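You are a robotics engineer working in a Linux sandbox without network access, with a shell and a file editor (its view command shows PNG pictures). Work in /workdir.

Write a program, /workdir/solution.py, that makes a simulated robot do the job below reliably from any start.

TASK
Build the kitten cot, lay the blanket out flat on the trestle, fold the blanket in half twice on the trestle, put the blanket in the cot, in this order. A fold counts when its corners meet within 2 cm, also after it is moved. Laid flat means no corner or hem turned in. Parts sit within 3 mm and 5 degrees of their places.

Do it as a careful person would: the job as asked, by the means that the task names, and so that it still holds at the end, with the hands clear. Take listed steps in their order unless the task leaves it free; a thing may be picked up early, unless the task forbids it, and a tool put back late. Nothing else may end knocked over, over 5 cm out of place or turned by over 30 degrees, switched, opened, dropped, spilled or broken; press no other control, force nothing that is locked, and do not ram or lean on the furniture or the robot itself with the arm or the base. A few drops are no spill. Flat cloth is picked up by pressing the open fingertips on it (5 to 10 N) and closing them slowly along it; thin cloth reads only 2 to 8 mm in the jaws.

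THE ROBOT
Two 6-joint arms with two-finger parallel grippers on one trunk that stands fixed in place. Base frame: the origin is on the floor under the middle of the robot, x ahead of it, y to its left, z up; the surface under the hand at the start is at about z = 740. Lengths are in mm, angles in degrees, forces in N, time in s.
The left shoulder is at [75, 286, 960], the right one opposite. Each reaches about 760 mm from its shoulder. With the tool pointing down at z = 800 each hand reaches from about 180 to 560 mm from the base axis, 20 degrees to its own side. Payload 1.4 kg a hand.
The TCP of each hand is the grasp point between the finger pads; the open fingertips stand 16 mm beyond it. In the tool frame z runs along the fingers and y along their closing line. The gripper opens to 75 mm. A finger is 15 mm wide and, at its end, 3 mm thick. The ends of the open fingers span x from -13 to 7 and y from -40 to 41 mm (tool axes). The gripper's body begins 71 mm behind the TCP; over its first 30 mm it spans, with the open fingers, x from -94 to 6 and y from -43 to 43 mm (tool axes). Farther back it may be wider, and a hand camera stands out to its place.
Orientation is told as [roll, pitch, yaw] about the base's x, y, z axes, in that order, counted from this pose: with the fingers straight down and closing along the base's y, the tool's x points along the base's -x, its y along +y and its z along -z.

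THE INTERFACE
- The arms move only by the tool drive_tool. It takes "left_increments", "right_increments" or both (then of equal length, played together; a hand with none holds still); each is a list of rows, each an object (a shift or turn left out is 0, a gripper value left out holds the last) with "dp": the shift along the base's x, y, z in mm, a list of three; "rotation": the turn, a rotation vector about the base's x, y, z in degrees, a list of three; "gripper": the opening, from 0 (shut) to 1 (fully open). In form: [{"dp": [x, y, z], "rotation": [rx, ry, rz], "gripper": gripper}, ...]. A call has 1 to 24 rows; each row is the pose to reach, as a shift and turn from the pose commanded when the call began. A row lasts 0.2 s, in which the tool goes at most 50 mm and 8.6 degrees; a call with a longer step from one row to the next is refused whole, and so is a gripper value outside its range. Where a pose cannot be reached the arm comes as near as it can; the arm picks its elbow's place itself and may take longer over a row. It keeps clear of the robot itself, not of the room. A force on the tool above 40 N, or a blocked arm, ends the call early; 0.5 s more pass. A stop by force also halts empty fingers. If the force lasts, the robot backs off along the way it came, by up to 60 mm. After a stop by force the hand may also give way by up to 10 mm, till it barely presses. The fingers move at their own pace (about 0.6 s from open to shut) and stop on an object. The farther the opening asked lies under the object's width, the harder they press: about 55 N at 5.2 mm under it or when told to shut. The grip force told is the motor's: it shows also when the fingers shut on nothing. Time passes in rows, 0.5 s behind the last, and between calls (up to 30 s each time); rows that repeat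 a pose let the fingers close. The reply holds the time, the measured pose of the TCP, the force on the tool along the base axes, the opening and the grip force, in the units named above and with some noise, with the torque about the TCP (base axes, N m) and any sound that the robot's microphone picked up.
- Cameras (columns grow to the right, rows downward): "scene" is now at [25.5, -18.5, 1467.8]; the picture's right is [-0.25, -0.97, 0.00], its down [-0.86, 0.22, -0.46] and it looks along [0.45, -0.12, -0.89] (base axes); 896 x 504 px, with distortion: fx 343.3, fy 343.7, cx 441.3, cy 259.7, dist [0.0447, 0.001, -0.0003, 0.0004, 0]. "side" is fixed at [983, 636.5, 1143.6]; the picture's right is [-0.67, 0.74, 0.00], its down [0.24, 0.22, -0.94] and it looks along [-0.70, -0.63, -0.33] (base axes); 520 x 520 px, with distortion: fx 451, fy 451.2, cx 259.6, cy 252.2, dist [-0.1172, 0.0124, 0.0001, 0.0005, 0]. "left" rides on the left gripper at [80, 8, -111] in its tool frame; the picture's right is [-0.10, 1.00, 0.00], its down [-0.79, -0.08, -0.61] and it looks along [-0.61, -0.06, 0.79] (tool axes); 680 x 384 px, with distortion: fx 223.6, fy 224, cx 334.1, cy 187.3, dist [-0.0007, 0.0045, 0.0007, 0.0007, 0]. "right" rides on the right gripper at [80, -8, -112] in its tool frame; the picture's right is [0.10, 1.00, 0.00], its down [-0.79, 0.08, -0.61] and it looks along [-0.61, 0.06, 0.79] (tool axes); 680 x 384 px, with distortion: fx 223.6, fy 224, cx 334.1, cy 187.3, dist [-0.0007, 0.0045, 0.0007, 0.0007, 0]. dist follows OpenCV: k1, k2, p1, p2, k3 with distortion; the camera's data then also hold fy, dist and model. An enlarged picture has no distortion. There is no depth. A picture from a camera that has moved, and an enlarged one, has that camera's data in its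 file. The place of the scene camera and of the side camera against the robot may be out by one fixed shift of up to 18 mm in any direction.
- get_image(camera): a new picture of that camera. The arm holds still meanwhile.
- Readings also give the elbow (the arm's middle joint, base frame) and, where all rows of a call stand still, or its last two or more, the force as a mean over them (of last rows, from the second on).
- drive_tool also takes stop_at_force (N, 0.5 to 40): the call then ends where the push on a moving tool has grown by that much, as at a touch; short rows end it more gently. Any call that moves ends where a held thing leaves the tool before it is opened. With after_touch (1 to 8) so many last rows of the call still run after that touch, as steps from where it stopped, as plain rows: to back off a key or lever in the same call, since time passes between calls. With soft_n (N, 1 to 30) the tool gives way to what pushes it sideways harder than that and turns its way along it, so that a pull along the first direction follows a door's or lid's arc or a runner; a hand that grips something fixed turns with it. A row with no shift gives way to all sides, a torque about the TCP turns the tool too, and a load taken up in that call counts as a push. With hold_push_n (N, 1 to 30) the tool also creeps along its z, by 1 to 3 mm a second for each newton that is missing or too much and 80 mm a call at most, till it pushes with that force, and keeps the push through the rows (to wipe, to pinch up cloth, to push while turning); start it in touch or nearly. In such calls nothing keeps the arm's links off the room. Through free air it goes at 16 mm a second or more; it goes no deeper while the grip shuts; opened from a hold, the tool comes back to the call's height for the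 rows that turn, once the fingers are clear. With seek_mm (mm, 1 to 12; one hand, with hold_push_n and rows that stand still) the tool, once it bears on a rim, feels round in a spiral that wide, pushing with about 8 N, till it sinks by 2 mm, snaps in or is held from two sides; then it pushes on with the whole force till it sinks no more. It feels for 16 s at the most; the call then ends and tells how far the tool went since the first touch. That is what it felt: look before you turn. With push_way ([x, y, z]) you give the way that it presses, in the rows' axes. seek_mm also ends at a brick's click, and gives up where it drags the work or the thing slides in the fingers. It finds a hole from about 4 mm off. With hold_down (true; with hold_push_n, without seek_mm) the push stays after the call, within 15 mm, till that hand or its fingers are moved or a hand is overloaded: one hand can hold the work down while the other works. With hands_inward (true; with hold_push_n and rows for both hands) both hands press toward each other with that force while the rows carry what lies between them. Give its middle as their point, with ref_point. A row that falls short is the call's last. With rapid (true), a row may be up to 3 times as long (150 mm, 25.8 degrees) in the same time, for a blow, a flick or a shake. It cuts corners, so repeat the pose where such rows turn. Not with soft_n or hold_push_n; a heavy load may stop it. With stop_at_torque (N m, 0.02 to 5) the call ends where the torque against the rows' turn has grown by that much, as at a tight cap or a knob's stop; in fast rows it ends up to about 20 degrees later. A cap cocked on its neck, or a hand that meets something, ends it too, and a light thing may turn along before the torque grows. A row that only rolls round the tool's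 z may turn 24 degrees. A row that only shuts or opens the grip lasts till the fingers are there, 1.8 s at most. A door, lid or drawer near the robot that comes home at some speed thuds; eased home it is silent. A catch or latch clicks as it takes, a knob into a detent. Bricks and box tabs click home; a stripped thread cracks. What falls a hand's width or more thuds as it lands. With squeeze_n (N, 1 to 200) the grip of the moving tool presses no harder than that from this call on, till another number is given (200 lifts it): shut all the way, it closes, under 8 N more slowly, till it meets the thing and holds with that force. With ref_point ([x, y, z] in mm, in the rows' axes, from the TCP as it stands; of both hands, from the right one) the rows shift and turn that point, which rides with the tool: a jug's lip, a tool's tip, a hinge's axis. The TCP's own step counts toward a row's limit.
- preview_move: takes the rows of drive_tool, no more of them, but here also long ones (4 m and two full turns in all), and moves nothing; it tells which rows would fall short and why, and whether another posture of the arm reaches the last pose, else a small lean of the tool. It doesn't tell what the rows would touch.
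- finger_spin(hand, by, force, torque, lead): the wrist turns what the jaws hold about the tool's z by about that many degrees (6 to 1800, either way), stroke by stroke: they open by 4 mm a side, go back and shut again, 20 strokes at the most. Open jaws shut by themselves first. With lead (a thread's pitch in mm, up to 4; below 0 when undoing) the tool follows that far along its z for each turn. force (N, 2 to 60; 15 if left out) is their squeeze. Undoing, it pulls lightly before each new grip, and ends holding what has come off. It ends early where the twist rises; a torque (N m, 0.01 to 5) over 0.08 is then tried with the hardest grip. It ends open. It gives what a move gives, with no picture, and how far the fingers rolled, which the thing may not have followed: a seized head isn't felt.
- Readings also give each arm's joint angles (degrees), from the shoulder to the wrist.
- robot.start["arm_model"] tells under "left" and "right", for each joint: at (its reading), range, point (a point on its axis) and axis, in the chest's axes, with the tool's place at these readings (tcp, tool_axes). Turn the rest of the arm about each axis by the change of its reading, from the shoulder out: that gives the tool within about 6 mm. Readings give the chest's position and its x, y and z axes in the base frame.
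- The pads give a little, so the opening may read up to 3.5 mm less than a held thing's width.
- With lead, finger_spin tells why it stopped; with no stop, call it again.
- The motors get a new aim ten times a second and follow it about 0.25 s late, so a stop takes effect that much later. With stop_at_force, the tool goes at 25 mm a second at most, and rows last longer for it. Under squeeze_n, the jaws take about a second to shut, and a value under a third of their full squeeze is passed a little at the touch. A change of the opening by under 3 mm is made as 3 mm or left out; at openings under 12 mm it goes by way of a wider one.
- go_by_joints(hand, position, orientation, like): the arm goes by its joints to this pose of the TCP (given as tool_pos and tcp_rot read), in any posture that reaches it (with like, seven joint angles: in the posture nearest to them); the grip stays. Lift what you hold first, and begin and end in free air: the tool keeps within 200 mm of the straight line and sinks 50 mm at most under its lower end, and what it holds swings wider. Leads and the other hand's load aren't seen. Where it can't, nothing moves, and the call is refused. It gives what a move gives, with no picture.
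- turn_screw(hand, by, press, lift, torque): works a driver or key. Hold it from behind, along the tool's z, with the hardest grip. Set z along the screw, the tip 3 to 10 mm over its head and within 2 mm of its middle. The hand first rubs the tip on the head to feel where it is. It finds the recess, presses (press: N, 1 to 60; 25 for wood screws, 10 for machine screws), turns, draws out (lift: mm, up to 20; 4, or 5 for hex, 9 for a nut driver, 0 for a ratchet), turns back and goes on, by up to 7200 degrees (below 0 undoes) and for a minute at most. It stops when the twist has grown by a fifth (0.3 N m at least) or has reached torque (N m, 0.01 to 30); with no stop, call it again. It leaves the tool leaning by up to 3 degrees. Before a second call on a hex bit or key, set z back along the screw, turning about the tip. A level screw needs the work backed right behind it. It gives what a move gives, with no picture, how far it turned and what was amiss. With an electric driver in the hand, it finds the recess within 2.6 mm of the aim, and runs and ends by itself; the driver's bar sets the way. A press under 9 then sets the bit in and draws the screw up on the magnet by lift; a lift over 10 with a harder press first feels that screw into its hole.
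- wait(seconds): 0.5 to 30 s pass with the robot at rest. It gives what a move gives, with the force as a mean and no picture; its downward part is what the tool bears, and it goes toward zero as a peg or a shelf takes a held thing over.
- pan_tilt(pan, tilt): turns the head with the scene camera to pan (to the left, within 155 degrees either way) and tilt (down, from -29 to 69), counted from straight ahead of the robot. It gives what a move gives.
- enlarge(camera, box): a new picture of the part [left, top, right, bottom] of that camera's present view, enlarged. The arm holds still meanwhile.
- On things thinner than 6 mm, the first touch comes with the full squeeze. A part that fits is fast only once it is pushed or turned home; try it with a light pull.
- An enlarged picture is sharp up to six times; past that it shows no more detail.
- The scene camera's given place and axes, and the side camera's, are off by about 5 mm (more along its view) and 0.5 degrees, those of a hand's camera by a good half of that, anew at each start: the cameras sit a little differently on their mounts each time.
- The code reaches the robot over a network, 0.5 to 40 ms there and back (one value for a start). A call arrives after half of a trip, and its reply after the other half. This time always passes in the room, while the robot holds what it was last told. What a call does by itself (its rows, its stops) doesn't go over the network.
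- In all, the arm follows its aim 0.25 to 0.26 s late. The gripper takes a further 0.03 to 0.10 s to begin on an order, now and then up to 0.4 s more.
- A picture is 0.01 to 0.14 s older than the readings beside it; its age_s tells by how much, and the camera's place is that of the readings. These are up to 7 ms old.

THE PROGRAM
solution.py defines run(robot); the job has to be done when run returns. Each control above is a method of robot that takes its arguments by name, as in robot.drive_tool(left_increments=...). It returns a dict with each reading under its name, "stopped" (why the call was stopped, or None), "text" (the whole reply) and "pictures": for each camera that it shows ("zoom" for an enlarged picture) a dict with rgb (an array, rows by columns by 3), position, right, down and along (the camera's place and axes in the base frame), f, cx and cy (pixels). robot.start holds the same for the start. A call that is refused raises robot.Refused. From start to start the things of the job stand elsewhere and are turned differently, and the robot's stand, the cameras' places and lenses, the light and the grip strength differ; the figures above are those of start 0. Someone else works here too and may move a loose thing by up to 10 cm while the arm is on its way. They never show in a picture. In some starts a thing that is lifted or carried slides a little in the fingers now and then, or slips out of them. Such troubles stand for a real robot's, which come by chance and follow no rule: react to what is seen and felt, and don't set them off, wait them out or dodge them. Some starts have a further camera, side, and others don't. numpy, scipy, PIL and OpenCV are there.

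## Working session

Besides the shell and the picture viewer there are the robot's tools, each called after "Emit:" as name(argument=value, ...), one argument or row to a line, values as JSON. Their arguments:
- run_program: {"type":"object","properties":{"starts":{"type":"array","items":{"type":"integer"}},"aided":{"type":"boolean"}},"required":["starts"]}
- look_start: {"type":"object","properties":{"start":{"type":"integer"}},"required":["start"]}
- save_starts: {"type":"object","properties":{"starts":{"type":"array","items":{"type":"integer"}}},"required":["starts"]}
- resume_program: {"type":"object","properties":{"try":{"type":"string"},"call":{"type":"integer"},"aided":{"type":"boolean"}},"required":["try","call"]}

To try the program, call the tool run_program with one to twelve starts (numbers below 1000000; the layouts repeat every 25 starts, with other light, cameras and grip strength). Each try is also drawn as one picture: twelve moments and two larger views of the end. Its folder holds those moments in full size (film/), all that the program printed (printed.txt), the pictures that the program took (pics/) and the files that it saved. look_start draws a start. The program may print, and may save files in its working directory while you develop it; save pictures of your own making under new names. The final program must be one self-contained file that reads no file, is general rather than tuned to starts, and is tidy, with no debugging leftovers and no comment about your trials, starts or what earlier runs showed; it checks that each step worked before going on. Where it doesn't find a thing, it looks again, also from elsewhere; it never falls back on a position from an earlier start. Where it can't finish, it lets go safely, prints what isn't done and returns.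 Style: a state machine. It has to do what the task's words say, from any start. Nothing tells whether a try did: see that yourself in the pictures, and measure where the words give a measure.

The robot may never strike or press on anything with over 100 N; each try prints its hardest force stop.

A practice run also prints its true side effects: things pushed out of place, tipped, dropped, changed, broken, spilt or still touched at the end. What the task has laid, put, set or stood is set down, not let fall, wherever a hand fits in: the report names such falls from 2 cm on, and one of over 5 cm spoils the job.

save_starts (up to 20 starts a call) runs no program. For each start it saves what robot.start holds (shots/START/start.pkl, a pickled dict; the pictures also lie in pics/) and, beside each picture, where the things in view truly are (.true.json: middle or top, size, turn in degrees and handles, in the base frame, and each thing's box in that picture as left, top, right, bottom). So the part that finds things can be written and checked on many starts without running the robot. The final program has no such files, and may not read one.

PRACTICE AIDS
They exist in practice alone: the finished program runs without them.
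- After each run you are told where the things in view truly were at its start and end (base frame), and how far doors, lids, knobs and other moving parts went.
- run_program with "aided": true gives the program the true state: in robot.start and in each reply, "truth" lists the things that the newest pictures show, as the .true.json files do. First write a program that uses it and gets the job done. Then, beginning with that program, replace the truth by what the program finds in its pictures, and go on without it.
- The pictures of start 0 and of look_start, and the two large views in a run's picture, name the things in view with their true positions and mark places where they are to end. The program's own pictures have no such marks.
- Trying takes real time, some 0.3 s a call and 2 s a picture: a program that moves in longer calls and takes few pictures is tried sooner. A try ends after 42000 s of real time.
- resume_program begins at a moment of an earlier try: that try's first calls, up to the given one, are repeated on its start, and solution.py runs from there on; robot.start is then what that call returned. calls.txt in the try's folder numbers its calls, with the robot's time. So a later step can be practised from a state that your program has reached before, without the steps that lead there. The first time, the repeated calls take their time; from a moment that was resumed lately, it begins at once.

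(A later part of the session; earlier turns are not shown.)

```bash
cd /workdir; cat src/g_build.py
```

```text
# ---------------------------------------------------------------- building the cot

ENTRY = POST_TOP - COT_FLOOR
FEET = block((-138, 138), (-SLOT_Y, SLOT_Y), [0])
FOOT_ENDS = block((-BOARD_HALF, BOARD_HALF), [0], [0])
FOOT_MARKS = block((-134, -80, 80, 134), [0], (0, 40))
JAWS, STAND_OFF = 34.0, shift(-70 * EZ)


def plate_grasps(xs, zs, tilts):
    """Tool poses that close on the faces of an upright plate, in the plate's frame."""
    x, z, tilt, flip = np.array(list(itertools.product(xs, zs, tilts, (0, 180))), float).T
    return frame(about(1, np.radians(tilt)) @ DOWN @ about(2, np.radians(flip)), np.c_[x, 0 * x, z])


RIBS, RIB_GRASPS = 28.0, RACK_SLOT["footboard"] @ plate_grasps([0], [6], range(-50, 51, 10)) @ shift(-TIP)


def on_board(name, points):
    flat = points.reshape(-1, 3)[:, ::2]
    hulls = [cv2.convexHull(part[:, ::2].astype(np.float32))[:, 0] for part in BOARDS[name]]
    return np.any([within(hull, flat) for hull in hulls], 0).reshape(points.shape[:-1])


def board_points(name, step):
    points = block(np.linspace(-130, 130, round(260 / step) + 1), [0], np.arange(4, 150, step))
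    return points[on_board(name, points)]


def board_grasps(name):
    """The grasps that have the pads on a board and keep its edge off the palm."""
    grasps = plate_grasps(range(-120, 121, 15), range(22, 135, 9), range(-96, 97, 12))
    pads = apply(grasps, [(6, 0, 17), (-6, 0, 17), (6, 0, -8), (-14, 0, -8)])
    grasps = grasps[(on_board(name, pads) & ((norm(pads - PAW) > 22) | (name != "headboard"))).all(1)]
    x, _, z = np.moveaxis((board_points(name, 7) - grasps[:, None, :3, 3]) @ grasps[:, :3, :3], -1, 0)
    return grasps[(z > np.where((x > -112) & (x < 22), -42, -85)).all(1)]


def strain(rig, hand, poses, boxes, opening=JAWS, margin=2.0):
    """How near tool poses are to the arm's limits and to obstacles; infinite where they can't be taken."""
    joints, slack = rig.solve(hand, poses)
    costs, fits = np.full(slack.shape, np.inf), slack > 3
    room = clearance(arm_balls(hand, joints[fits], opening), boxes) - margin
    costs[fits] = np.where(room > 0, (np.maximum(14 - slack[fits], 0) / 6) ** 2 + (np.maximum(10 - room, 0) / 8) ** 2, np.inf)
    return costs


def insecurity(name, grasps, ups=EZ):
    """How far off centre grasps are, and how little a board may slide down in them."""
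    above = apply(grasps, [6 * EZ]) + np.c_[[16, 24, 32, 40]] * np.reshape(ups, (-1, 1, 3))
    spare = on_board(name, above - 6 * EX) & on_board(name, above + 6 * EX)
    return (grasps[:, 0, 3] / 110) ** 2 + 0.3 * (~spare).sum(1) ** 2


def grasp_costs(rig, hand, name, place, grasps, lift, boxes):
    """The cost of taking a board from a place, or setting it down there, with each grasp."""
    poses = np.array([place @ grasps, shift(lift * EZ) @ place @ grasps, place @ grasps @ STAND_OFF])
    costs = np.full(len(grasps), np.inf)
    fits = (solve_arm(hand, poses)[1] > 3).all(0)
    costs[fits] = strain(rig, hand, poses[:, fits], boxes).max(0) + insecurity(name, grasps[fits])
    return costs


def astray(poses, place, marks=FEET):
    """How far any of a thing's marks is from where it would be in a place."""
    return norm(apply(poses, marks) - apply(place, marks)).max(-1)


def drags(rng, count, longest):
    """Random pulls on the cot's rails: where each takes hold, and the cot's poses as it slides."""
    holds = np.c_[rng.choice([-141.5, 141.5], count), np.clip(rng.uniform(-200, 200, count), -130, 130), np.full(count, 50)]
    pulls = about(2, rng.uniform(0, 2 * np.pi, count))[..., 0] * longest / 4 * np.sqrt(rng.random((count, 1)))
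    angles = np.cross(holds, pulls)[:, 2] / 195 ** 2
    step = frame(about(2, angles / 2)) @ frame(about(2, angles / 2), pulls)
    return holds, np.stack([np.linalg.matrix_power(step, k) for k in range(5)], 1)


def nudge(leaflet, table):
    """Where along its foot the leaflet is pushed to set it back a little and square it up, and its pose then."""
    far, gyration = 35.0, 225.0
    at = np.clip(-leaflet[:3, 0] @ table[:3, 0] * gyration ** 2 / far, -170, 170)
    return at, leaflet @ frame(about(2, at * far / gyration ** 2), (0, 80 + far, 0)) @ shift(-80 * EY)


def tilted(end, push, low, high, sway=(0, 0)):
    """A board's pose from its seat: pushed toward one end; that end and the other so high over the posts and so far aside."""
    slopes = np.degrees(end * np.array([0, high - low, sway[0] - sway[1]]) / BOARD_HALF / 2)
    return frame(turn(slopes), (end * push, np.mean(sway), ENTRY + (low + high) / 2))


def crowding(first, second):
    """How much two hands on one board are in each other's way."""
    balls = hand_balls(JAWS)
    return (np.maximum(40 - between(*((apply(grips, balls[:, :3]), balls[:, 3]) for grips in (first, second))), 0) / 12) ** 2


def draw_lots(rng, costs, count):
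    weights = np.exp(costs.min() - costs)
    return rng.choice(len(costs), count, p=weights / weights.sum())


class Builder:
    """Takes the boards from the rack, passes them from hand to hand and slides them into the cot's posts."""

    def __init__(self, rig, scene):
        self.rig, self.scene, self.rng = rig, scene, np.random.default_rng(0)
        self.grasps = {name: board_grasps(name) for name in BOARDS}
        self.holder = self.grip = self.spared = None
        self.placed = False

    def approach(self, hand, pose, opening=JAWS):
        self.rig.travel({hand: pose @ STAND_OFF}, self.scene.boxes(), {hand: opening})

    def take(self, hand, pose, thickness=9.5):
        """Moves the open fingers over a board, a rail or ribs and closes them; tells whether they hold it."""
        rig = self.rig
        rig.move({hand: pose @ STAND_OFF}, bias=rig.sag([hand]), rows=2, more=True)
        rig.move({hand: pose}, pace=0.5)
        rig.settle([hand], 2.5, 2)
        rig.stay([hand], {hand: 0})
        trace("took", hand, rig.gap(hand), (inverse(pose) @ rig.pose(hand))[:3, 3])
        if abs(rig.gap(hand) - thickness) < 5.5:
            return True
        self.release(hand)
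        return False

    def release(self, hand):
        rig = self.rig
        rig.move({hand: rig.pose(hand)}, bias=unbiased([hand]), more=True)
        rig.stay([hand], {hand: max(JAWS, rig.gap(hand) + 18)}, more=True)
        rig.load[hand] = ()
        rig.move({hand: rig.goal[hand] @ STAND_OFF})

    def free_for_cot(self, poses, margin):
        """Which poses have the cot on the trestle and clear of the other things."""
        scene = self.scene
        around = scene.boxes("cot", "table", *scene.seated)
        rim = np.concatenate([COT_RIM] + [apply(SEATS[name], part[::2]) for name in scene.seated for part in BOARDS[name]])
        brink = np.clip(astray(poses, scene.cot) / 4, 12, 36)[..., None, None]
        return (scene.on_table(apply(poses, FEET), brink).all(-1)
                & (around.distance(apply(poses, rim)).min(-1) > min(around.distance(apply(scene.cot, rim)).min(), margin)))

    def steer_cot(self, goal, tolerance):
        """Slides the cot to a pose in as many pulls as it takes; a pull turns it by about a degree in 5 mm at most."""
        def way_left(cot):
            far, turned = norm(cot[:2, 3] - goal[:2, 3]), 5 * abs(wrap(heading(cot[:3, 0]) - heading(goal[:3, 0])))
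            return max(far, turned) + 0.3 * min(far, turned)

        for pulls in range(7):
            trace("astray", astray(self.scene.cot, goal))
            if astray(self.scene.cot, goal) < tolerance + 3 * pulls:
                return
            self.drag_cot(lambda cot: way_left(cot) / 20, 8000, min(1.3 * way_left(self.scene.cot), 260))
        raise Trouble("the cot does not go where it is to be")

    def drag_cot(self, cost_of, count, longest=100):
        """Slides the cot by a rail to the pose of least cost that one pull can bring it to."""
        rig, scene = self.rig, self.scene
        holds, slides = drags(self.rng, count, longest)
        fits = self.free_for_cot(scene.cot @ slides[:, 1:], 8).all(1) & (scene.body.distance(apply(scene.cot, holds)) > 85)
        if self.spared is not None:
            fits &= norm(holds - self.spared) > 150
        holds, slides, best = holds[fits], slides[fits], (np.inf, None, None)
        costs = np.array([cost_of(end) for end in scene.cot @ slides[:, -1]])
        for i, hand in itertools.product(np.argsort(costs)[:600], set(HANDS) - {self.holder}):
            if costs[i] >= best[0]:
                break
            grasps = frame(turn(EZ, 90), holds[i]) @ plate_grasps([0], [0], range(-60, 61, 10))
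            poses = scene.cot @ slides[i][:, None] @ grasps
            digging = poses[0, :, :3, 2] @ unit(poses[-1, 0, :3, 3] - poses[0, 0, :3, 3])
            strains = (strain(rig, hand, poses[0], scene.boxes("blanket"), margin=0)
                       + strain(rig, hand, np.r_[poses, poses @ STAND_OFF], scene.boxes("cot", "blanket", *scene.seated)).max(0)
                       + (1 + grasps[:, 2, 2]) + 20 * np.maximum(digging, 0) ** 2)
            if costs[i] + 0.3 * strains.min() < best[0]:
                best = costs[i] + 0.3 * strains.min(), hand, poses[:, np.argmin(strains)]
        cost, hand, poses = best
        if not np.isfinite(cost):
            raise Trouble("the cot can't be brought within reach")
        goal = poses[-1] @ inverse(poses[0]) @ scene.cot
        trace("drag", hand, cost, poses[0, :3, 3], poses[0, :3, 2], "to", goal[:3, 3], heading(goal[:3, 0]))
        scene.make_way(hand, poses)
        self.approach(hand, poses[0])
        before = scene.cot
        scene.find_cot()
        if apart(before, scene.cot)[0] < 5 and self.take(hand, poses[0]):
            try:
                rig.move({hand: poses[1:]}, pace=0.25)
                rig.settle([hand], 4, 2)
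            finally:
                scene.expect_cot(poses[np.argmin(norm(tip(poses) - tip(rig.pose(hand))))] @ inverse(poses[0]) @ scene.cot)
            self.release(hand)
        scene.find_cot()

    def slide_rack(self, goals):
        """Slides the empty rack, by a pair of its ribs, to the first of some poses that is within reach."""
        rig, scene = self.rig, self.scene
        for goal, hand in itertools.product(goals, HANDS):
            poses = np.array([scene.rack, goal])[:, None] @ RIB_GRASPS
            strains = strain(rig, hand, np.r_[poses, poses @ STAND_OFF], scene.boxes("rack", "blanket", *BOARDS), 50).max(0) + RIB_GRASPS[:, 2, 2]
            if strains.min() < 2:
                trace("slide rack", hand, goal[:3, 3], heading(goal[:3, 0]))
                scene.make_way(hand, poses[:, np.argmin(strains)])
                self.approach(hand, poses[0, np.argmin(strains)], RIBS + 20)
                if self.take(hand, poses[0, np.argmin(strains)], RIBS):
                    rig.move({hand: poses[1, np.argmin(strains)]}, pace=0.4)
                    scene.rack = goal
                    self.release(hand)
                return scene.find_empty_rack()
        raise Trouble("the rack is out of reach")

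    def nudge_leaflet(self):
        """Pushes the leaflet back by its foot, if a hand reaches it."""
        rig, scene = self.rig, self.scene
        at, goal = nudge(scene.leaflet, scene.table)
        points = [*apply(scene.leaflet, [(at, -25, 100), (at, -15, 32)]), *apply(goal, [(at, 10, 32), (at, -40, 100)])]
        stations, boxes = [Station(point, 0, care=(0, 0.2, 0.2), margin=2, give=0) for point in points], scene.boxes("leaflet", "blanket")
        _, paths, _ = min((plan_paths(rig, {hand: stations}, boxes) for hand in HANDS), key=lambda plan: plan[0])
        for hand, path in paths.items():
            trace("nudge", hand, at, scene.leaflet[:3, 3], goal[:3, 3], heading(goal[:3, 0]))
            scene.make_way(hand, path)
            rig.travel({hand: path[0]}, scene.boxes(), {hand: 0}, more=True)
            rig.move({hand: path[1]})
            rig.settle([hand], 4, 1)
            scene.leaflet = goal
            rig.move({hand: path[2]}, pace=0.15, more=True)
            rig.move({hand: path[3]})
            scene.rest(which=2)
            rig.look()
            scene.find_leaflet()

    def seat_costs(self, name, hand, cot, grasps):
        boxes = self.scene.boxes("cot", name, *self.scene.seated) + Boxes((cot, part) for part in COT_BOXES)
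        return grasp_costs(self.rig, hand, name, cot @ SEATS[name], grasps, ENTRY + 14, boxes)

    def bring_within_reach(self, name):
        def reach(cot):
            cramped = max(64 - scene.body.distance(apply(cot @ SEATS[name], FOOT_MARKS + 90 * EZ)).min(), 0) / 8
            return cramped + min(np.sort(self.seat_costs(name, hand, cot, self.grasps[name]))[3] for hand in HANDS)

        scene = self.scene
        for allowed in (1.8, 2.6, 3.0, 3.5, 4.5):
            trace("reach", reach(scene.cot))
            if reach(scene.cot) < allowed:
                return
            self.drag_cot(lambda cot: reach(cot) + astray(cot, scene.cot) / 200,
                          300 if np.isfinite(reach(scene.cot)) else 1500)
        raise Trouble("the posts stay out of reach")

    def meeting_costs(self, name, places, grips):
        """How awkward it is for both hands to hold a board in each of these poses."""
        scene, eye = self.scene, self.rig.view.eye
        solved = {hand: self.rig.solve(hand, places @ [grip, grip @ STAND_OFF]) for hand, grip in grips.items()}
        slack = np.min([slack for _, slack in solved.values()], (0, 1))
        fits = np.flatnonzero(slack > 6)[:1500]
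        costs, places = np.full(len(places), np.inf), places[fits]
        balls = [arm_balls(hand, solved[hand][0][0, fits], JAWS) for hand in HANDS]
        points, boxes = apply(places, board_points(name, 45)), scene.boxes()
        backed = [arm_balls(hand, solved[hand][0][1, fits], JAWS) for hand in reversed(HANDS)]
        room = np.min([between(*balls), *map(between, balls, backed), boxes.distance(points).min(1)]
                      + [clearance(b, boxes) for b in balls + backed], 0)
        behind = eye + (points - eye) * (eye[2] - TABLE_Z) / (eye[2] - points[..., 2:])
        seen = ((np.minimum(*(sight(eye, behind, b) for b in balls)) > 5) & (behind[..., 0] > 220)
                & scene.on_table(behind) & (scene.boxes("table", "cot", "blanket").distance(behind) > 20))
        facing = np.abs((places[:, :3, 1] * unit(places[:, :3, 3] - eye)).sum(1))
        costs[fits] = ((np.maximum(40 - room, 0) / 12) ** 2 + (np.maximum(22 - slack[fits], 0) / 8) ** 2
                       + 3 * (1 - seen.mean(1)) + 4 * np.maximum(0.45 - facing, 0) + 1 - places[:, 2, 2]
                       + 0.5 * (1 - places[:, :3, 0] @ scene.cot[:3, 0])
                       + 0.5 * sum(insecurity(name, grip[fits], places[:, 2, :3]) for grip in grips.values()))
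        return costs

    def meeting(self, name, hand, grips, costs):
        """The best way to pass a board on: its cost, the giver's grip, the board's pose and the taker's grip."""
        cot, rng, count, grasps = self.scene.cot, self.rng, 40000, self.grasps[name]
        ends = self.seat_costs(name, OTHER[hand], cot, grasps)
        if ends.min() > max(4.5, self.seat_costs(name, hand, cot, grasps).min()):
            wanted = self.meeting(name, OTHER[hand], grasps, 3 * insecurity(name, grasps))[1]
            ends = 8 + (norm(apply(grasps, HAND_MARKS) - apply(wanted, HAND_MARKS)).max(1) / 30) ** 2
        i, j = np.unique([draw_lots(rng, costs / 5, 20000), draw_lots(rng, ends / 5, 20000)], axis=1)
        costs = costs[i] + ends[j]
        pairs = draw_lots(rng, costs + crowding(grips[i], grasps[j]), count)
        draws = rng.uniform((240, -250, 860, -35, -35, -180), (460, 250, 1020, 35, 35, 180), (count, 6))
        for spread in (1.0, 0.6, 0.3, 0.0):
            places = frame(Rotation.from_euler("xyz", draws[:, 3:], True).as_matrix(), draws[:, :3])
            totals = costs[pairs] + self.meeting_costs(name, places, {hand: grips[i[pairs]], OTHER[hand]: grasps[j[pairs]]})
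            best = np.repeat(np.argsort(totals)[:40], 25)
            pairs, draws = pairs[best], draws[best] + spread * rng.normal(0, (30, 30, 20, 8, 8, 10), (len(best), 6))
        return totals[best[0]], grips[i[pairs[0]]], places[best[0]], grasps[j[pairs[0]]]

    def hold(self, name, hand, grip):
        self.holder, self.grip = hand, grip
        points = apply(inverse(grip), board_points(name, 28))
        self.rig.load[hand] = np.c_[points, np.full(len(points), 8)]

    def watch(self, name, lookout=None):
        """Measures how the board sits in the hand."""
        rig, hand = self.rig, self.holder
        if rig.gap(hand) < 4:
            raise Trouble("the %s slipped out" % name)
        guess = rig.pose(hand) @ inverse(self.grip)
        pose = self.scene.see_board(name, guess, ((0.5, 6, 0.5), (10, 1.5, 10)), lookout)
        if pose is not None:
            grip = inverse(pose) @ rig.pose(hand)
            if ((pose - guess) @ self.grip)[2, 3] < 10 and abs(grip[1, 3]) < 11:
                self.hold(name, hand, grip)

    def fetch(self, name):
        rig, scene, grasps, options = self.rig, self.scene, self.grasps[name], []
        place = scene.boards[name]
        lift = 50 if place[2, 3] < TABLE_Z + 18 else TABLE_Z + POST_TOP + 20 - place[2, 3]
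        for hand in HANDS:
            costs = grasp_costs(rig, hand, name, place, grasps, lift, scene.boxes(name))
            if np.isfinite(costs).any():
                direct = costs + self.seat_costs(name, hand, scene.cot, grasps)
                cost, grip, _, _ = self.meeting(name, hand, grasps, costs)
                options += [(direct.min(), hand, grasps[np.argmin(direct)]), (cost + 1, hand, grip)]
        cost, hand, grip = min(options, key=lambda option: option[0], default=(np.inf, None, None))
        if not np.isfinite(cost):
            raise Trouble("the %s is out of reach" % name)
        trace("fetch", name, hand, cost, grip[:3, 3], grip[:3, 2])
        scene.make_way(hand, [place @ grip])
        self.approach(hand, place @ grip)
        seen = scene.see_board(name, place, ((1, 0.3, 3), (10, 10, 1)))
        if (seen is not None and apart(seen, place)[0] > 12) or not self.take(hand, place @ grip):
            raise Trouble("the %s is not where it was" % name)
        del scene.boards[name]
        self.placed = False
        self.hold(name, hand, inverse(place) @ rig.pose(hand))
        rig.move({hand: shift(lift * EZ) @ rig.goal[hand]}, pace=0.25, bias={hand: rig.bias[hand] + rig.lean(hand, 2 * EZ)})
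        self.watch(name)

    def can_insert(self, name):
        return self.seat_costs(name, self.holder, self.scene.cot, self.grip[None])[0] < 7

    def pass_on(self, name):
        rig, scene, giver, taker = self.rig, self.scene, self.holder, OTHER[self.holder]
        cost, _, place, grip = self.meeting(name, giver, self.grip[None], np.zeros(1))
        if cost > 25:
            raise Trouble("the hands can't meet")
        trace("meeting", cost, place[:3, 3], place[:3, 0], place[:3, 2], grip[:3, 3], grip[:3, 2])
        scene.make_way(giver, [place @ self.grip])
        rig.travel({giver: place @ self.grip}, scene.boxes())
        self.watch(name)
        rig.move({giver: place @ self.grip}, bias=rig.sag([giver]))
        self.approach(taker, place @ grip)
        self.watch(name)
        place = rig.pose(giver) @ inverse(self.grip)
        if not self.take(taker, place @ grip):
            raise Trouble("the other hand missed the %s" % name)
        self.hold(name, taker, self.grip @ inverse(rig.pose(giver)) @ rig.pose(taker))
        self.release(giver)
        scene.rest([giver], 2)

    def feet(self, name):
        """How far the two ends of the held board's foot are from their places, in the cot's axes."""
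        pose = inverse(self.scene.cot @ SEATS[name]) @ self.rig.pose(self.holder) @ inverse(self.grip)
        return apply(pose, FOOT_ENDS) - FOOT_ENDS

    def post_lookout(self, name):
        """Puts the free hand where its camera sees the foot of the held board and both posts."""
        rig, scene, hand = self.rig, self.scene, OTHER[self.holder]
        seat, view = scene.cot @ SEATS[name], rig.hand_views[hand]
        marks = apply(seat, FOOT_MARKS * (1, 1, 2) + ENTRY * EZ)
        fingers = hand_balls(75.0)[len(HAND_BALLS):]
        open_view = (~shade(view, (fingers[:, :3], fingers[:, 3]), 4)).view(np.uint8)
        joints = self.rng.uniform((-45, -10, 25, -70, -70, -100), (45, 85, 140, 75, 70, 100), (60000, 6))
        joints[:, 0] += heading(seat[:3, 3] - ARM_BASE[hand])
        tools = tool_pose(hand, joints)
        eyes = apply(tools, [view.eye])
        ways = unit(apply(inverse(seat), eyes[:, 0]) - ENTRY * EZ)
        pixels = view.pixels((marks - tools[:, None, :3, 3]) @ tools[:, :3, :3])
        costs = (norm(eyes[:, 0] - seat[:3, 3]) / 250 + 12 * np.maximum(0.65 - np.abs(ways[:, 1]), 0) ** 2
                 + 10 * (ways[:, 2] - 0.38) ** 2 + 20 * (tools[:, 2, 3] < TABLE_Z + 90)
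                 + 20 * ~view.shows(pixels, 60).all(1) + 12 * (1 - sample(open_view, pixels).mean(1))
                 + 2 * (norm(eyes[:, 0] - apply(rig.goal[hand], view.eye)) < 70))
        fits = np.argsort(costs)[:800]
        joints, eyes, costs = joints[fits], eyes[fits], costs[fits]
        own = arm_balls(hand, joints)
        room, seen = clearance(own, scene.boxes()), sight(eyes, marks, own)
        for height in (0, ENTRY + 25):
            posture = solve_arm(self.holder, seat @ shift(height * EZ) @ self.grip)[0]
            room = np.minimum(room, between(own, arm_balls(self.holder, posture, JAWS, rig.load[self.holder])) - 25)
            seen = np.minimum(seen, sight(eyes, marks, arm_balls(self.holder, posture, 9)))
        costs += (np.maximum(50 - room, 0) / 12) ** 2 + 6 * (seen < 6).mean(1)
        trace("lookout", costs.min(), apply(inverse(seat), eyes[np.argmin(costs), 0]), room[np.argmin(costs)], seen[np.argmin(costs)].min())
        rig.travel({hand: tool_pose(hand, joints[np.argmin(costs)])}, scene.boxes(), {hand: 75})

    def bring(self, name, poses, **options):
        """Moves the held board through poses that are given from its seat."""
        self.rig.move({self.holder: self.scene.cot @ SEATS[name] @ poses @ self.grip}, **options)

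    def line_up(self, name, end, push, low, high):
        """Brings the board to a pose over the slots as exactly as the soft joints allow."""
        rig, hand, pose = self.rig, self.holder, tilted(end, push, low, high)
        self.bring(name, pose, pace=0.3)
        self.watch(name, OTHER[hand])
        for _ in range(4):
            self.bring(name, pose, bias=rig.sag([hand], 0.7))
            trace("feet", self.feet(name).ravel())
            if (np.abs(self.feet(name) + FOOT_ENDS - apply(pose, FOOT_ENDS)) < (2.5, 1.7, 4)).all():
                break

    def slide_in(self, name):
        """Sets first one end of the board into its slot, then the other, and lowers it; tells whether it is down."""
        rig, hand, aim = self.rig, self.holder, 0.0
        wiggle = np.c_[np.linspace(0, 1, 12), 4.5 * np.sin(np.arange(1, 13) * np.pi / 2)]
        for attempt in range(8):
            if attempt > 1:
                self.scene.find_cot()
            back, aside = self.rng.uniform((4, -3), (11, 3)) if attempt > 2 else (6, 0)
            self.watch(name, OTHER[hand])
            feet = self.feet(name)
            inside = feet[:, 2] < ENTRY - 10
            trace("state", feet.ravel(), board=name)
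            if (np.abs(feet[inside, :2]) > (11, 6)).any():
                self.bring(name, tilted(1, 0, 20, 20), pace=0.3)
            elif feet[:, 2].max() < 8:
                return True
            elif inside.all():
                for height in (feet[:, 2].min() - 12, 4, -2, -4):
                    if self.feet(name)[:, 2].max() > 4:
                        self.bring(name, shift(max(height, -4) * EZ), pace=0.15, bias=rig.sag([hand], 0.5))
            elif inside.any():
                end = 1 if inside[1] else -1
                self.line_up(name, end, 1, -24, 8)
                self.bring(name, [tilted(end, 4, -26, 4 - 32 * share, (0, aside + sway)) for share, sway in wiggle], rows=14)
            else:
                end = 1 if (self.grip[0, 3] > 20) == (attempt < 4) else -1
                back += 5 * (attempt > 0 and end * feet[0, 0] > 3)
                aim = np.clip(aim - 0.7 * feet[(end + 1) // 2, 1] + aside, -4, 4) * (attempt > 0)
                self.line_up(name, end, -back, 8, 40)
                self.bring(name, [tilted(end, back * (share - 1), 4 - 28 * share, 36 - 26 * share, (aim + sway, aim + sway))
                                  for share, sway in wiggle], rows=14)
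        return False

    def insert(self, name):
        rig, scene, hand = self.rig, self.scene, self.holder
        scene.make_way(hand, [scene.cot @ SEATS[name] @ self.grip])
        rig.travel({hand: scene.cot @ SEATS[name] @ tilted(1, 0, 40, 40) @ self.grip}, scene.boxes())
        scene.find_cot()
        rig.stay([hand], bias=rig.sag([hand]), more=True)
        self.post_lookout(name)
        if not self.slide_in(name):
            raise Trouble("the %s does not go into the posts" % name)
        self.holder, self.placed, scene.boards[name] = None, True, scene.cot @ SEATS[name]
        scene.rest([OTHER[hand]], 2)
        self.release(hand)

    def check_seat(self, name):
        scene = self.scene
        scene.step_aside(HANDS, apply(scene.boards[name], board_points(name, 45)))
        scene.find_cot()
        seat = scene.cot @ SEATS[name]
        pose = scene.see_board(name, seat, ((0.5, 5, 0.3), (2, 0.7, 10)))
        if pose is None:
            raise Trouble("the %s is not in its posts" % name)
        scene.boards[name] = pose
        trace("seat", *apart(pose, seat), board=name)
        if np.less(apart(pose, seat), (12, 3.5)).all():
            scene.seated.append(name)
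            scene.boards[name], self.placed = seat, False

    def back_off(self):
        """Frees the hands that hold no board, and lifts a held board clear of the posts."""
        rig = self.rig
        if self.holder and rig.gap(self.holder) < 4:
            self.holder = None
        for hand in sorted(HANDS, key=lambda hand: hand == self.holder):
            with contextlib.suppress(Trouble):
                if hand == self.holder:
                    low = apply(rig.pose(hand), rig.load[hand][:, :3])[:, 2].min()
                    rig.move({hand: shift(max(TABLE_Z + POST_TOP + 30 - low, 0) * EZ) @ rig.pose(hand)}, {hand: 0}, pace=0.3)
                elif rig.gap(hand) < JAWS + 5:
                    self.release(hand)

    def put_back(self, name):
        """Stands the held board in the rack again."""
        rig, hand = self.rig, self.holder
        poses = self.scene.rack @ RACK_SLOT[name] @ frame(about(2, np.array([0, np.pi]))) @ self.grip
        pose = poses[np.argmax(rig.solve(hand, poses)[1])]
        with contextlib.suppress(Trouble):
            self.scene.make_way(hand, [pose])
            rig.travel({hand: shift(50 * EZ) @ pose}, self.scene.boxes())
            rig.settle([hand])
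            rig.move({hand: pose}, pace=0.2)
        self.release(hand)
```

```bash
cd /workdir; cat src/d_rig.py; grep -n "leaflet" src/e_survey.py
```

```text
# ---------------------------------------------------------------- the robot

STRETCH = 8


class Trouble(Exception):
    """A step did not work out."""


class Stopped(Trouble):
    """The robot ended a move early."""


class Short(Stopped):
    """An arm did not get all the way."""


class Unseen(Trouble):
    """A thing was not found in the pictures."""


class Calibration:
    """How an arm's readings differ from where it is: a shift, and a zero and a gain for each joint."""

    SPREAD = np.r_[12, 12, 6, 0.5, 0.5, 0.5, 3, 3, 3, np.full(6, 0.008)]
    MIDDLE = np.array([0, 30, 90, 40, 0, 0])

    def __init__(self, hand, values=np.zeros(15)):
        self.hand, self.values = hand, values

    def _error(self, joints):
        return self.values[3:9] + self.values[9:] * (joints - self.MIDDLE)

    def joints(self, told):
        joints = solve_arm(self.hand, shift(self.values[:3]) @ told)[0]
        return joints + self._error(joints)

    def told(self, joints):
        return shift(-self.values[:3]) @ tool_pose(self.hand, joints - self._error(joints))


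class Rig:
    """Moves the arms to absolute poses and takes pictures, both corrected by what it has measured."""

    ROW_MM, ROW_DEGREES, ROWS = 46.0, 7.8, 24
    STIFFNESS = np.array([80.0, 80.0, 80.0, 10.0, 10.0, 10.0]) * 1000

    def __init__(self, robot):
        self.robot = robot
        self.reading = robot.start
        self.calibration = {hand: Calibration(hand) for hand in HANDS}
        self.bias = unbiased(HANDS)
        self.command = {hand: self.told(hand) for hand in HANDS}
        self.sent, self.goal, self.queue = dict(self.command), dict(self.command), []
        self.opening = {hand: self.gap(hand) for hand in HANDS}
        self.load = {hand: () for hand in HANDS}
        self.gains, self.correction = np.ones(3), np.eye(4)
        self.view = Picture(robot.start["pictures"]["scene"])
        self.hand_views = {hand: Picture(robot.start["pictures"][hand], correction=inverse(self.told(hand)))
                           for hand in HANDS}

    def told(self, hand):
        rotation = Rotation.from_euler("xyz", self.reading[hand + "_tcp_rot"], True).as_matrix()
        return frame(rotation @ DOWN, self.reading[hand + "_tool_pos"])

    def solve(self, hand, poses):
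        joints, slack = solve_arm(hand, poses)
        return joints, np.minimum(slack, solve_arm(hand, self.calibration[hand].told(joints))[1])

    def joints(self, hand):
        return self.calibration[hand].joints(self.told(hand))

    def pose(self, hand):
        return tool_pose(hand, self.joints(hand))

    def gap(self, hand):
        return self.reading[hand + "_finger_gap"]

    def posture(self, hand):
        return solve_arm(hand, self.goal[hand])[0]

    def balls(self, hand):
        return arm_balls(hand, self.posture(hand), self.opening[hand], self.load[hand])

    def lean(self, hand, force):
        """The added bias with which the soft joints push with a force at the fingertips."""
        tips = tip(tool_pose(hand, self.posture(hand) + np.r_[np.zeros((1, 6)), 0.1 * np.eye(6)]))
        return np.degrees((tips[1:] - tips[0]) / np.radians(0.1) @ force / self.STIFFNESS)

    def play(self, paths, grips=None, pace=1.0, bias=None, rows=1, more=False, timed=False, **options):
        """Plays joint paths of equal length together, easing in and out.

        grips gives a hand's opening, or its openings spread over the move; bias the joint angles
        by which the command is to lie past the path's end. With more, the move goes out with the next one.
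        With timed, each stretch of the paths takes one row.
        """
        bias = {hand: (bias or {}).get(hand, self.bias[hand]) for hand in paths}
        motor, effort = {}, 1e-6
        for hand, path in paths.items():
            aims = solve_arm(hand, self.calibration[hand].told(path))[0]
            first = solve_arm(hand, self.command[hand])[0] - aims[0]
            motor[hand] = np.clip(aims + np.linspace(first, bias[hand], len(path)), *MOTOR_RANGE[hand].T)
            poses = tool_pose(hand, motor[hand])
            turns = Rotation.from_matrix(poses[1:, :3, :3] @ poses[:-1, :3, :3].swapaxes(1, 2)).magnitude()
            effort = np.maximum.reduce([effort + 0 * turns, np.degrees(turns) / self.ROW_DEGREES,
                                        norm(np.diff(poses[:, :3, 3], axis=0)) / self.ROW_MM / pace,
                                        np.abs(np.diff(motor[hand], axis=0)).max(1) / 12.0])
        spent = np.r_[0, np.cumsum(effort)]
        rows = max(rows, int(np.ceil(spent[-1] + min(2.0, 1.5 * np.sqrt(spent[-1])))))
        speeds = np.minimum(np.minimum(np.arange(1, rows + 1), np.arange(rows, 0, -1)), 3)
        while spent[-1] * speeds.max() / speeds.sum() > 1:
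            speeds = np.insert(speeds, len(speeds) // 2, speeds.max())
        marks = spent[STRETCH::STRETCH] if timed else spent[-1] * np.cumsum(speeds) / speeds.sum()
        rows = [{} for _ in marks]
        for hand, path in paths.items():
            track = tool_pose(hand, np.stack([np.interp(marks, spent, q) for q in motor[hand].T], 1))
            grip = np.ravel((grips or {}).get(hand, self.opening[hand]))
            openings = np.interp(np.linspace(0, 1, len(marks) + 1)[1:], np.linspace(0, 1, len(grip)), grip)
            for row, pose, opening in zip(rows, track, openings):
                row[hand] = pose, opening
            self.command[hand], self.opening[hand] = rows[-1][hand]
            self.goal[hand], self.bias[hand] = tool_pose(hand, path[-1]), bias[hand]
        self.queue += rows
        while self.queue and not more:
            self._send(options)

    def _send(self, options):
        rows, self.queue = self.queue[:self.ROWS], self.queue[self.ROWS:]
        hands = [hand for hand in HANDS if any(hand in row for row in rows)]
        increments = {}
        for hand in hands:
            start, step = self.sent[hand], {"dp": [0, 0, 0]}
            for row in rows:
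                if hand in row:
                    pose, opening = row[hand]
                    step = {"dp": (pose[:3, 3] - start[:3, 3]).round(3).tolist(),
                            "rotation": turn_vector(pose[:3, :3] @ start[:3, :3].T).round(3).tolist(),
                            "gripper": float(np.clip(opening / 75.0, 0, 1))}
                    self.sent[hand] = pose
                increments.setdefault(hand + "_increments", []).append(step)
        try:
            self.reading = self.robot.drive_tool(**increments, **options)
            stop = self.reading["stopped"]
        except self.robot.Refused as refusal:
            stop = "a move was refused: %s" % refusal
        if stop or "out of reach" in self.reading["text"]:
            self.queue = []
            for hand in HANDS:
                self.stand(hand)
            raise Stopped(stop) if stop else Short("a pose was out of reach")

    def stand(self, hand):
        """Commands a hand to where it is, so that its command is known again after a stop."""
        pose, reading = self.told(hand), self.reading
        with contextlib.suppress(self.robot.Refused):
            self.reading = self.robot.go_by_joints(hand=hand, position=reading[hand + "_tool_pos"],
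                                                   orientation=reading[hand + "_tcp_rot"], like=reading[hand + "_joint angles"])
        trace("stand", hand, self.reading is not reading, apart(pose, self.told(hand)))
        self.sent[hand] = self.command[hand] = pose
        self.goal[hand], self.bias[hand] = tool_pose(hand, self.calibration[hand].joints(pose)), np.zeros(6)
        self.opening[hand] = self.gap(hand) * (self.reading[hand + "_grasp_force"] < 10)

    def move(self, goals, grips=None, **options):
        """Moves hands in straight lines, each to a pose or through equally many poses."""
        self.play({hand: solve_arm(hand, dense([self.goal[hand], *np.reshape(goal, (-1, 4, 4))]))[0]
                   for hand, goal in goals.items()}, grips, **options)

    def stay(self, hands, grips=None, **options):
        self.move({hand: self.goal[hand] for hand in hands}, grips, **options)

    def sag(self, hands, share=1.0):
        """The bias that takes out what leaves the hands off their goals."""
        return {hand: np.clip(self.bias[hand] + share * (self.posture(hand) - self.joints(hand)),
                              -MOST_BIAS, MOST_BIAS) for hand in hands}

    def settle(self, hands, tolerance=2.0, rounds=3):
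        probes = np.array([(0, 0, 16), (60, 0, 0), (0, 60, 0)])
        for _ in range(rounds):
            off = [hand for hand in hands
                   if norm(apply(self.goal[hand], probes) - apply(self.pose(hand), probes)).max() > tolerance]
            if off:
                self.stay(off, bias=self.sag(off))

    def detours(self, hand, start, end):
        """Pairs of postures to pass on the way: the straight way first, then ever wider ones."""
        rng, thirds, ends = np.random.default_rng(0), np.linspace(start, end, 4)[1:3], tool_pose(hand, np.array([start, end]))
        yield thirds
        for attempt in range(1, 300):
            lift = np.array([0, -1, -0.3, 0, 0, 0]) * min(attempt, 4) * 6
            stray = (rng.normal(size=6) + 0.5 * rng.normal(size=(2, 6))) * min(max(attempt - 4, 0) ** 0.7 * 2, 40)
            stops = np.clip(thirds + lift + stray, *(MOTOR_RANGE[hand] + (6, -6)).T)
            yield stops
            aside = shift(rng.normal((0, 0, 40), min(30 + 2 * attempt, 110), (2, 3)))
            joints, slack = self.solve(hand, aside @ ends @ shift(-50 * EZ))
            yield np.where(slack[:, None] > 5, joints, stops)

    def route(self, hand, end, boxes, opening, margin):
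        """A clear joint path to a posture; None if there is none."""
        start, other = self.posture(hand), self.balls(OTHER[hand])

        def room(path):
            balls = arm_balls(hand, path, opening, self.load[hand])
            return np.minimum(clearance(balls, boxes), between(balls, other) - 14)

        shares = np.linspace(0, 1, 49)
        ends = np.minimum(room(np.array([start, end])) - 2, margin)
        needed = np.interp(shares, [0, 0.25, 0.75, 1], [ends[0], margin, margin, ends[1]])
        if between(arm_balls(hand, end, opening), other) < -15:
            return None
        for stops in self.detours(hand, start, end):
            path = np.stack([np.interp(shares, np.linspace(0, 1, 4), q) for q in np.r_[[start], stops, [end]].T], 1)
            wrists = arm_points(hand, path)[0][:, 3] - ARM_BASE[hand]
            ahead = wrists[:, 0] * np.cos(np.radians(path[:, 0])) + wrists[:, 1] * np.sin(np.radians(path[:, 0]))
            if ahead.min() > min(80, ahead[0] - 1, ahead[-1] - 1) and (room(path) >= needed).all():
                return path
        return None if margin < 15 else self.route(hand, end, boxes, opening, margin / 2)

    def travel(self, goals, boxes, grips=None, **options):
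        """Takes hands through free air to poses, together where their ways are clear of each other."""
        openings = {**self.opening, **(grips or {})}
        paths = {hand: self.route(hand, solve_arm(hand, pose)[0], boxes, openings[hand], 26) for hand, pose in goals.items()}
        paths = {hand: path for hand, path in paths.items() if path is not None}
        if not paths:
            raise Trouble("no clear way for the arm")
        if len(paths) == 2:
            gaps = between(*(arm_balls(hand, paths[hand], 75, self.load[hand]) for hand in HANDS))
            if gaps.min() < min(35, gaps[0] - 2, gaps[-1] - 2):
                paths.popitem()
        self.play(paths, grips, bias=unbiased(hand for hand in paths if not len(self.load[hand])), **options)
        if len(paths) < len(goals):
            self.travel({hand: pose for hand, pose in goals.items() if hand not in paths}, boxes, grips, **options)

    def look(self):
        self.view = Picture(self.robot.get_image(camera="scene")["pictures"]["scene"], self.gains, self.correction)
        return self.view

    def close_up(self, points, margin=4, camera="scene"):
        view, gains, correction = self.view, self.gains, self.correction
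        if camera in HANDS:
            view, gains, correction = self.hand_views[camera], 1.0, self.pose(camera) @ inverse(self.told(camera))
            points = apply(inverse(self.pose(camera)), points)
        pixels = view.pixels(points)
        low = np.clip(pixels.min(0) - margin, 0, view.size - 20)
        high = np.clip(pixels.max(0) + margin, low + 20, view.size)
        reply = self.robot.enlarge(camera=camera, box=[int(v) for v in np.r_[low, high]])
        return Picture(reply["pictures"]["zoom"], gains, correction)


def unbiased(hands):
    return {hand: np.zeros(6) for hand in hands}


def dense(poses, steps=STRETCH):
    """Tool poses between the given ones, with the fingertips going in straight lines."""
    ends = np.asarray(poses) @ shift(TIP)
    between_them = [blend(a, b, (i + 1) / steps) for a, b in zip(ends, ends[1:]) for i in range(steps)]
    return np.array([ends[0]] + between_them) @ shift(-TIP)
122:        self.table = self.table_size = self.cot = self.leaflet = self.rack = self.heap = None
134:        if self.leaflet is not None and "leaflet" not in left_out:
135:            items.append((self.leaflet @ frame(turn(EX, -26.6)), block((-210, 210), (0, 110), (0, 297))))
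140:        things = ((moved.get(name, getattr(self, name)), part) for name, part in (("cot", COT_RIM), ("rack", RACK), ("leaflet", LEAFLET[0])))
199:        picture.hidden |= fill(picture, [apply(pose, solid) for pose, solid in ((self.rack, RACK), (self.leaflet, LEAFLET[0]))
257:    def behind_leaflet(self):
258:        return [] if self.leaflet is None else [apply(self.leaflet, LEAFLET[0] * (1.04, 1.1, 1.03) + (0, -8, 0))]
269:                guess, _ = search_shape(self.rig.look(), COT, self.evidence("wood", () if self.seated else ("white", "cloth"), self.behind_leaflet()),
293:    def find_leaflet(self):
299:            trace("leaflet", pose[:3, 3], heading(pose[:3, 0]), score, support)
300:            self.leaflet = pose
307:        evidence = self.evidence("white", ["cloth"], hidden + self.behind_leaflet())
457:        self.find_leaflet()
```

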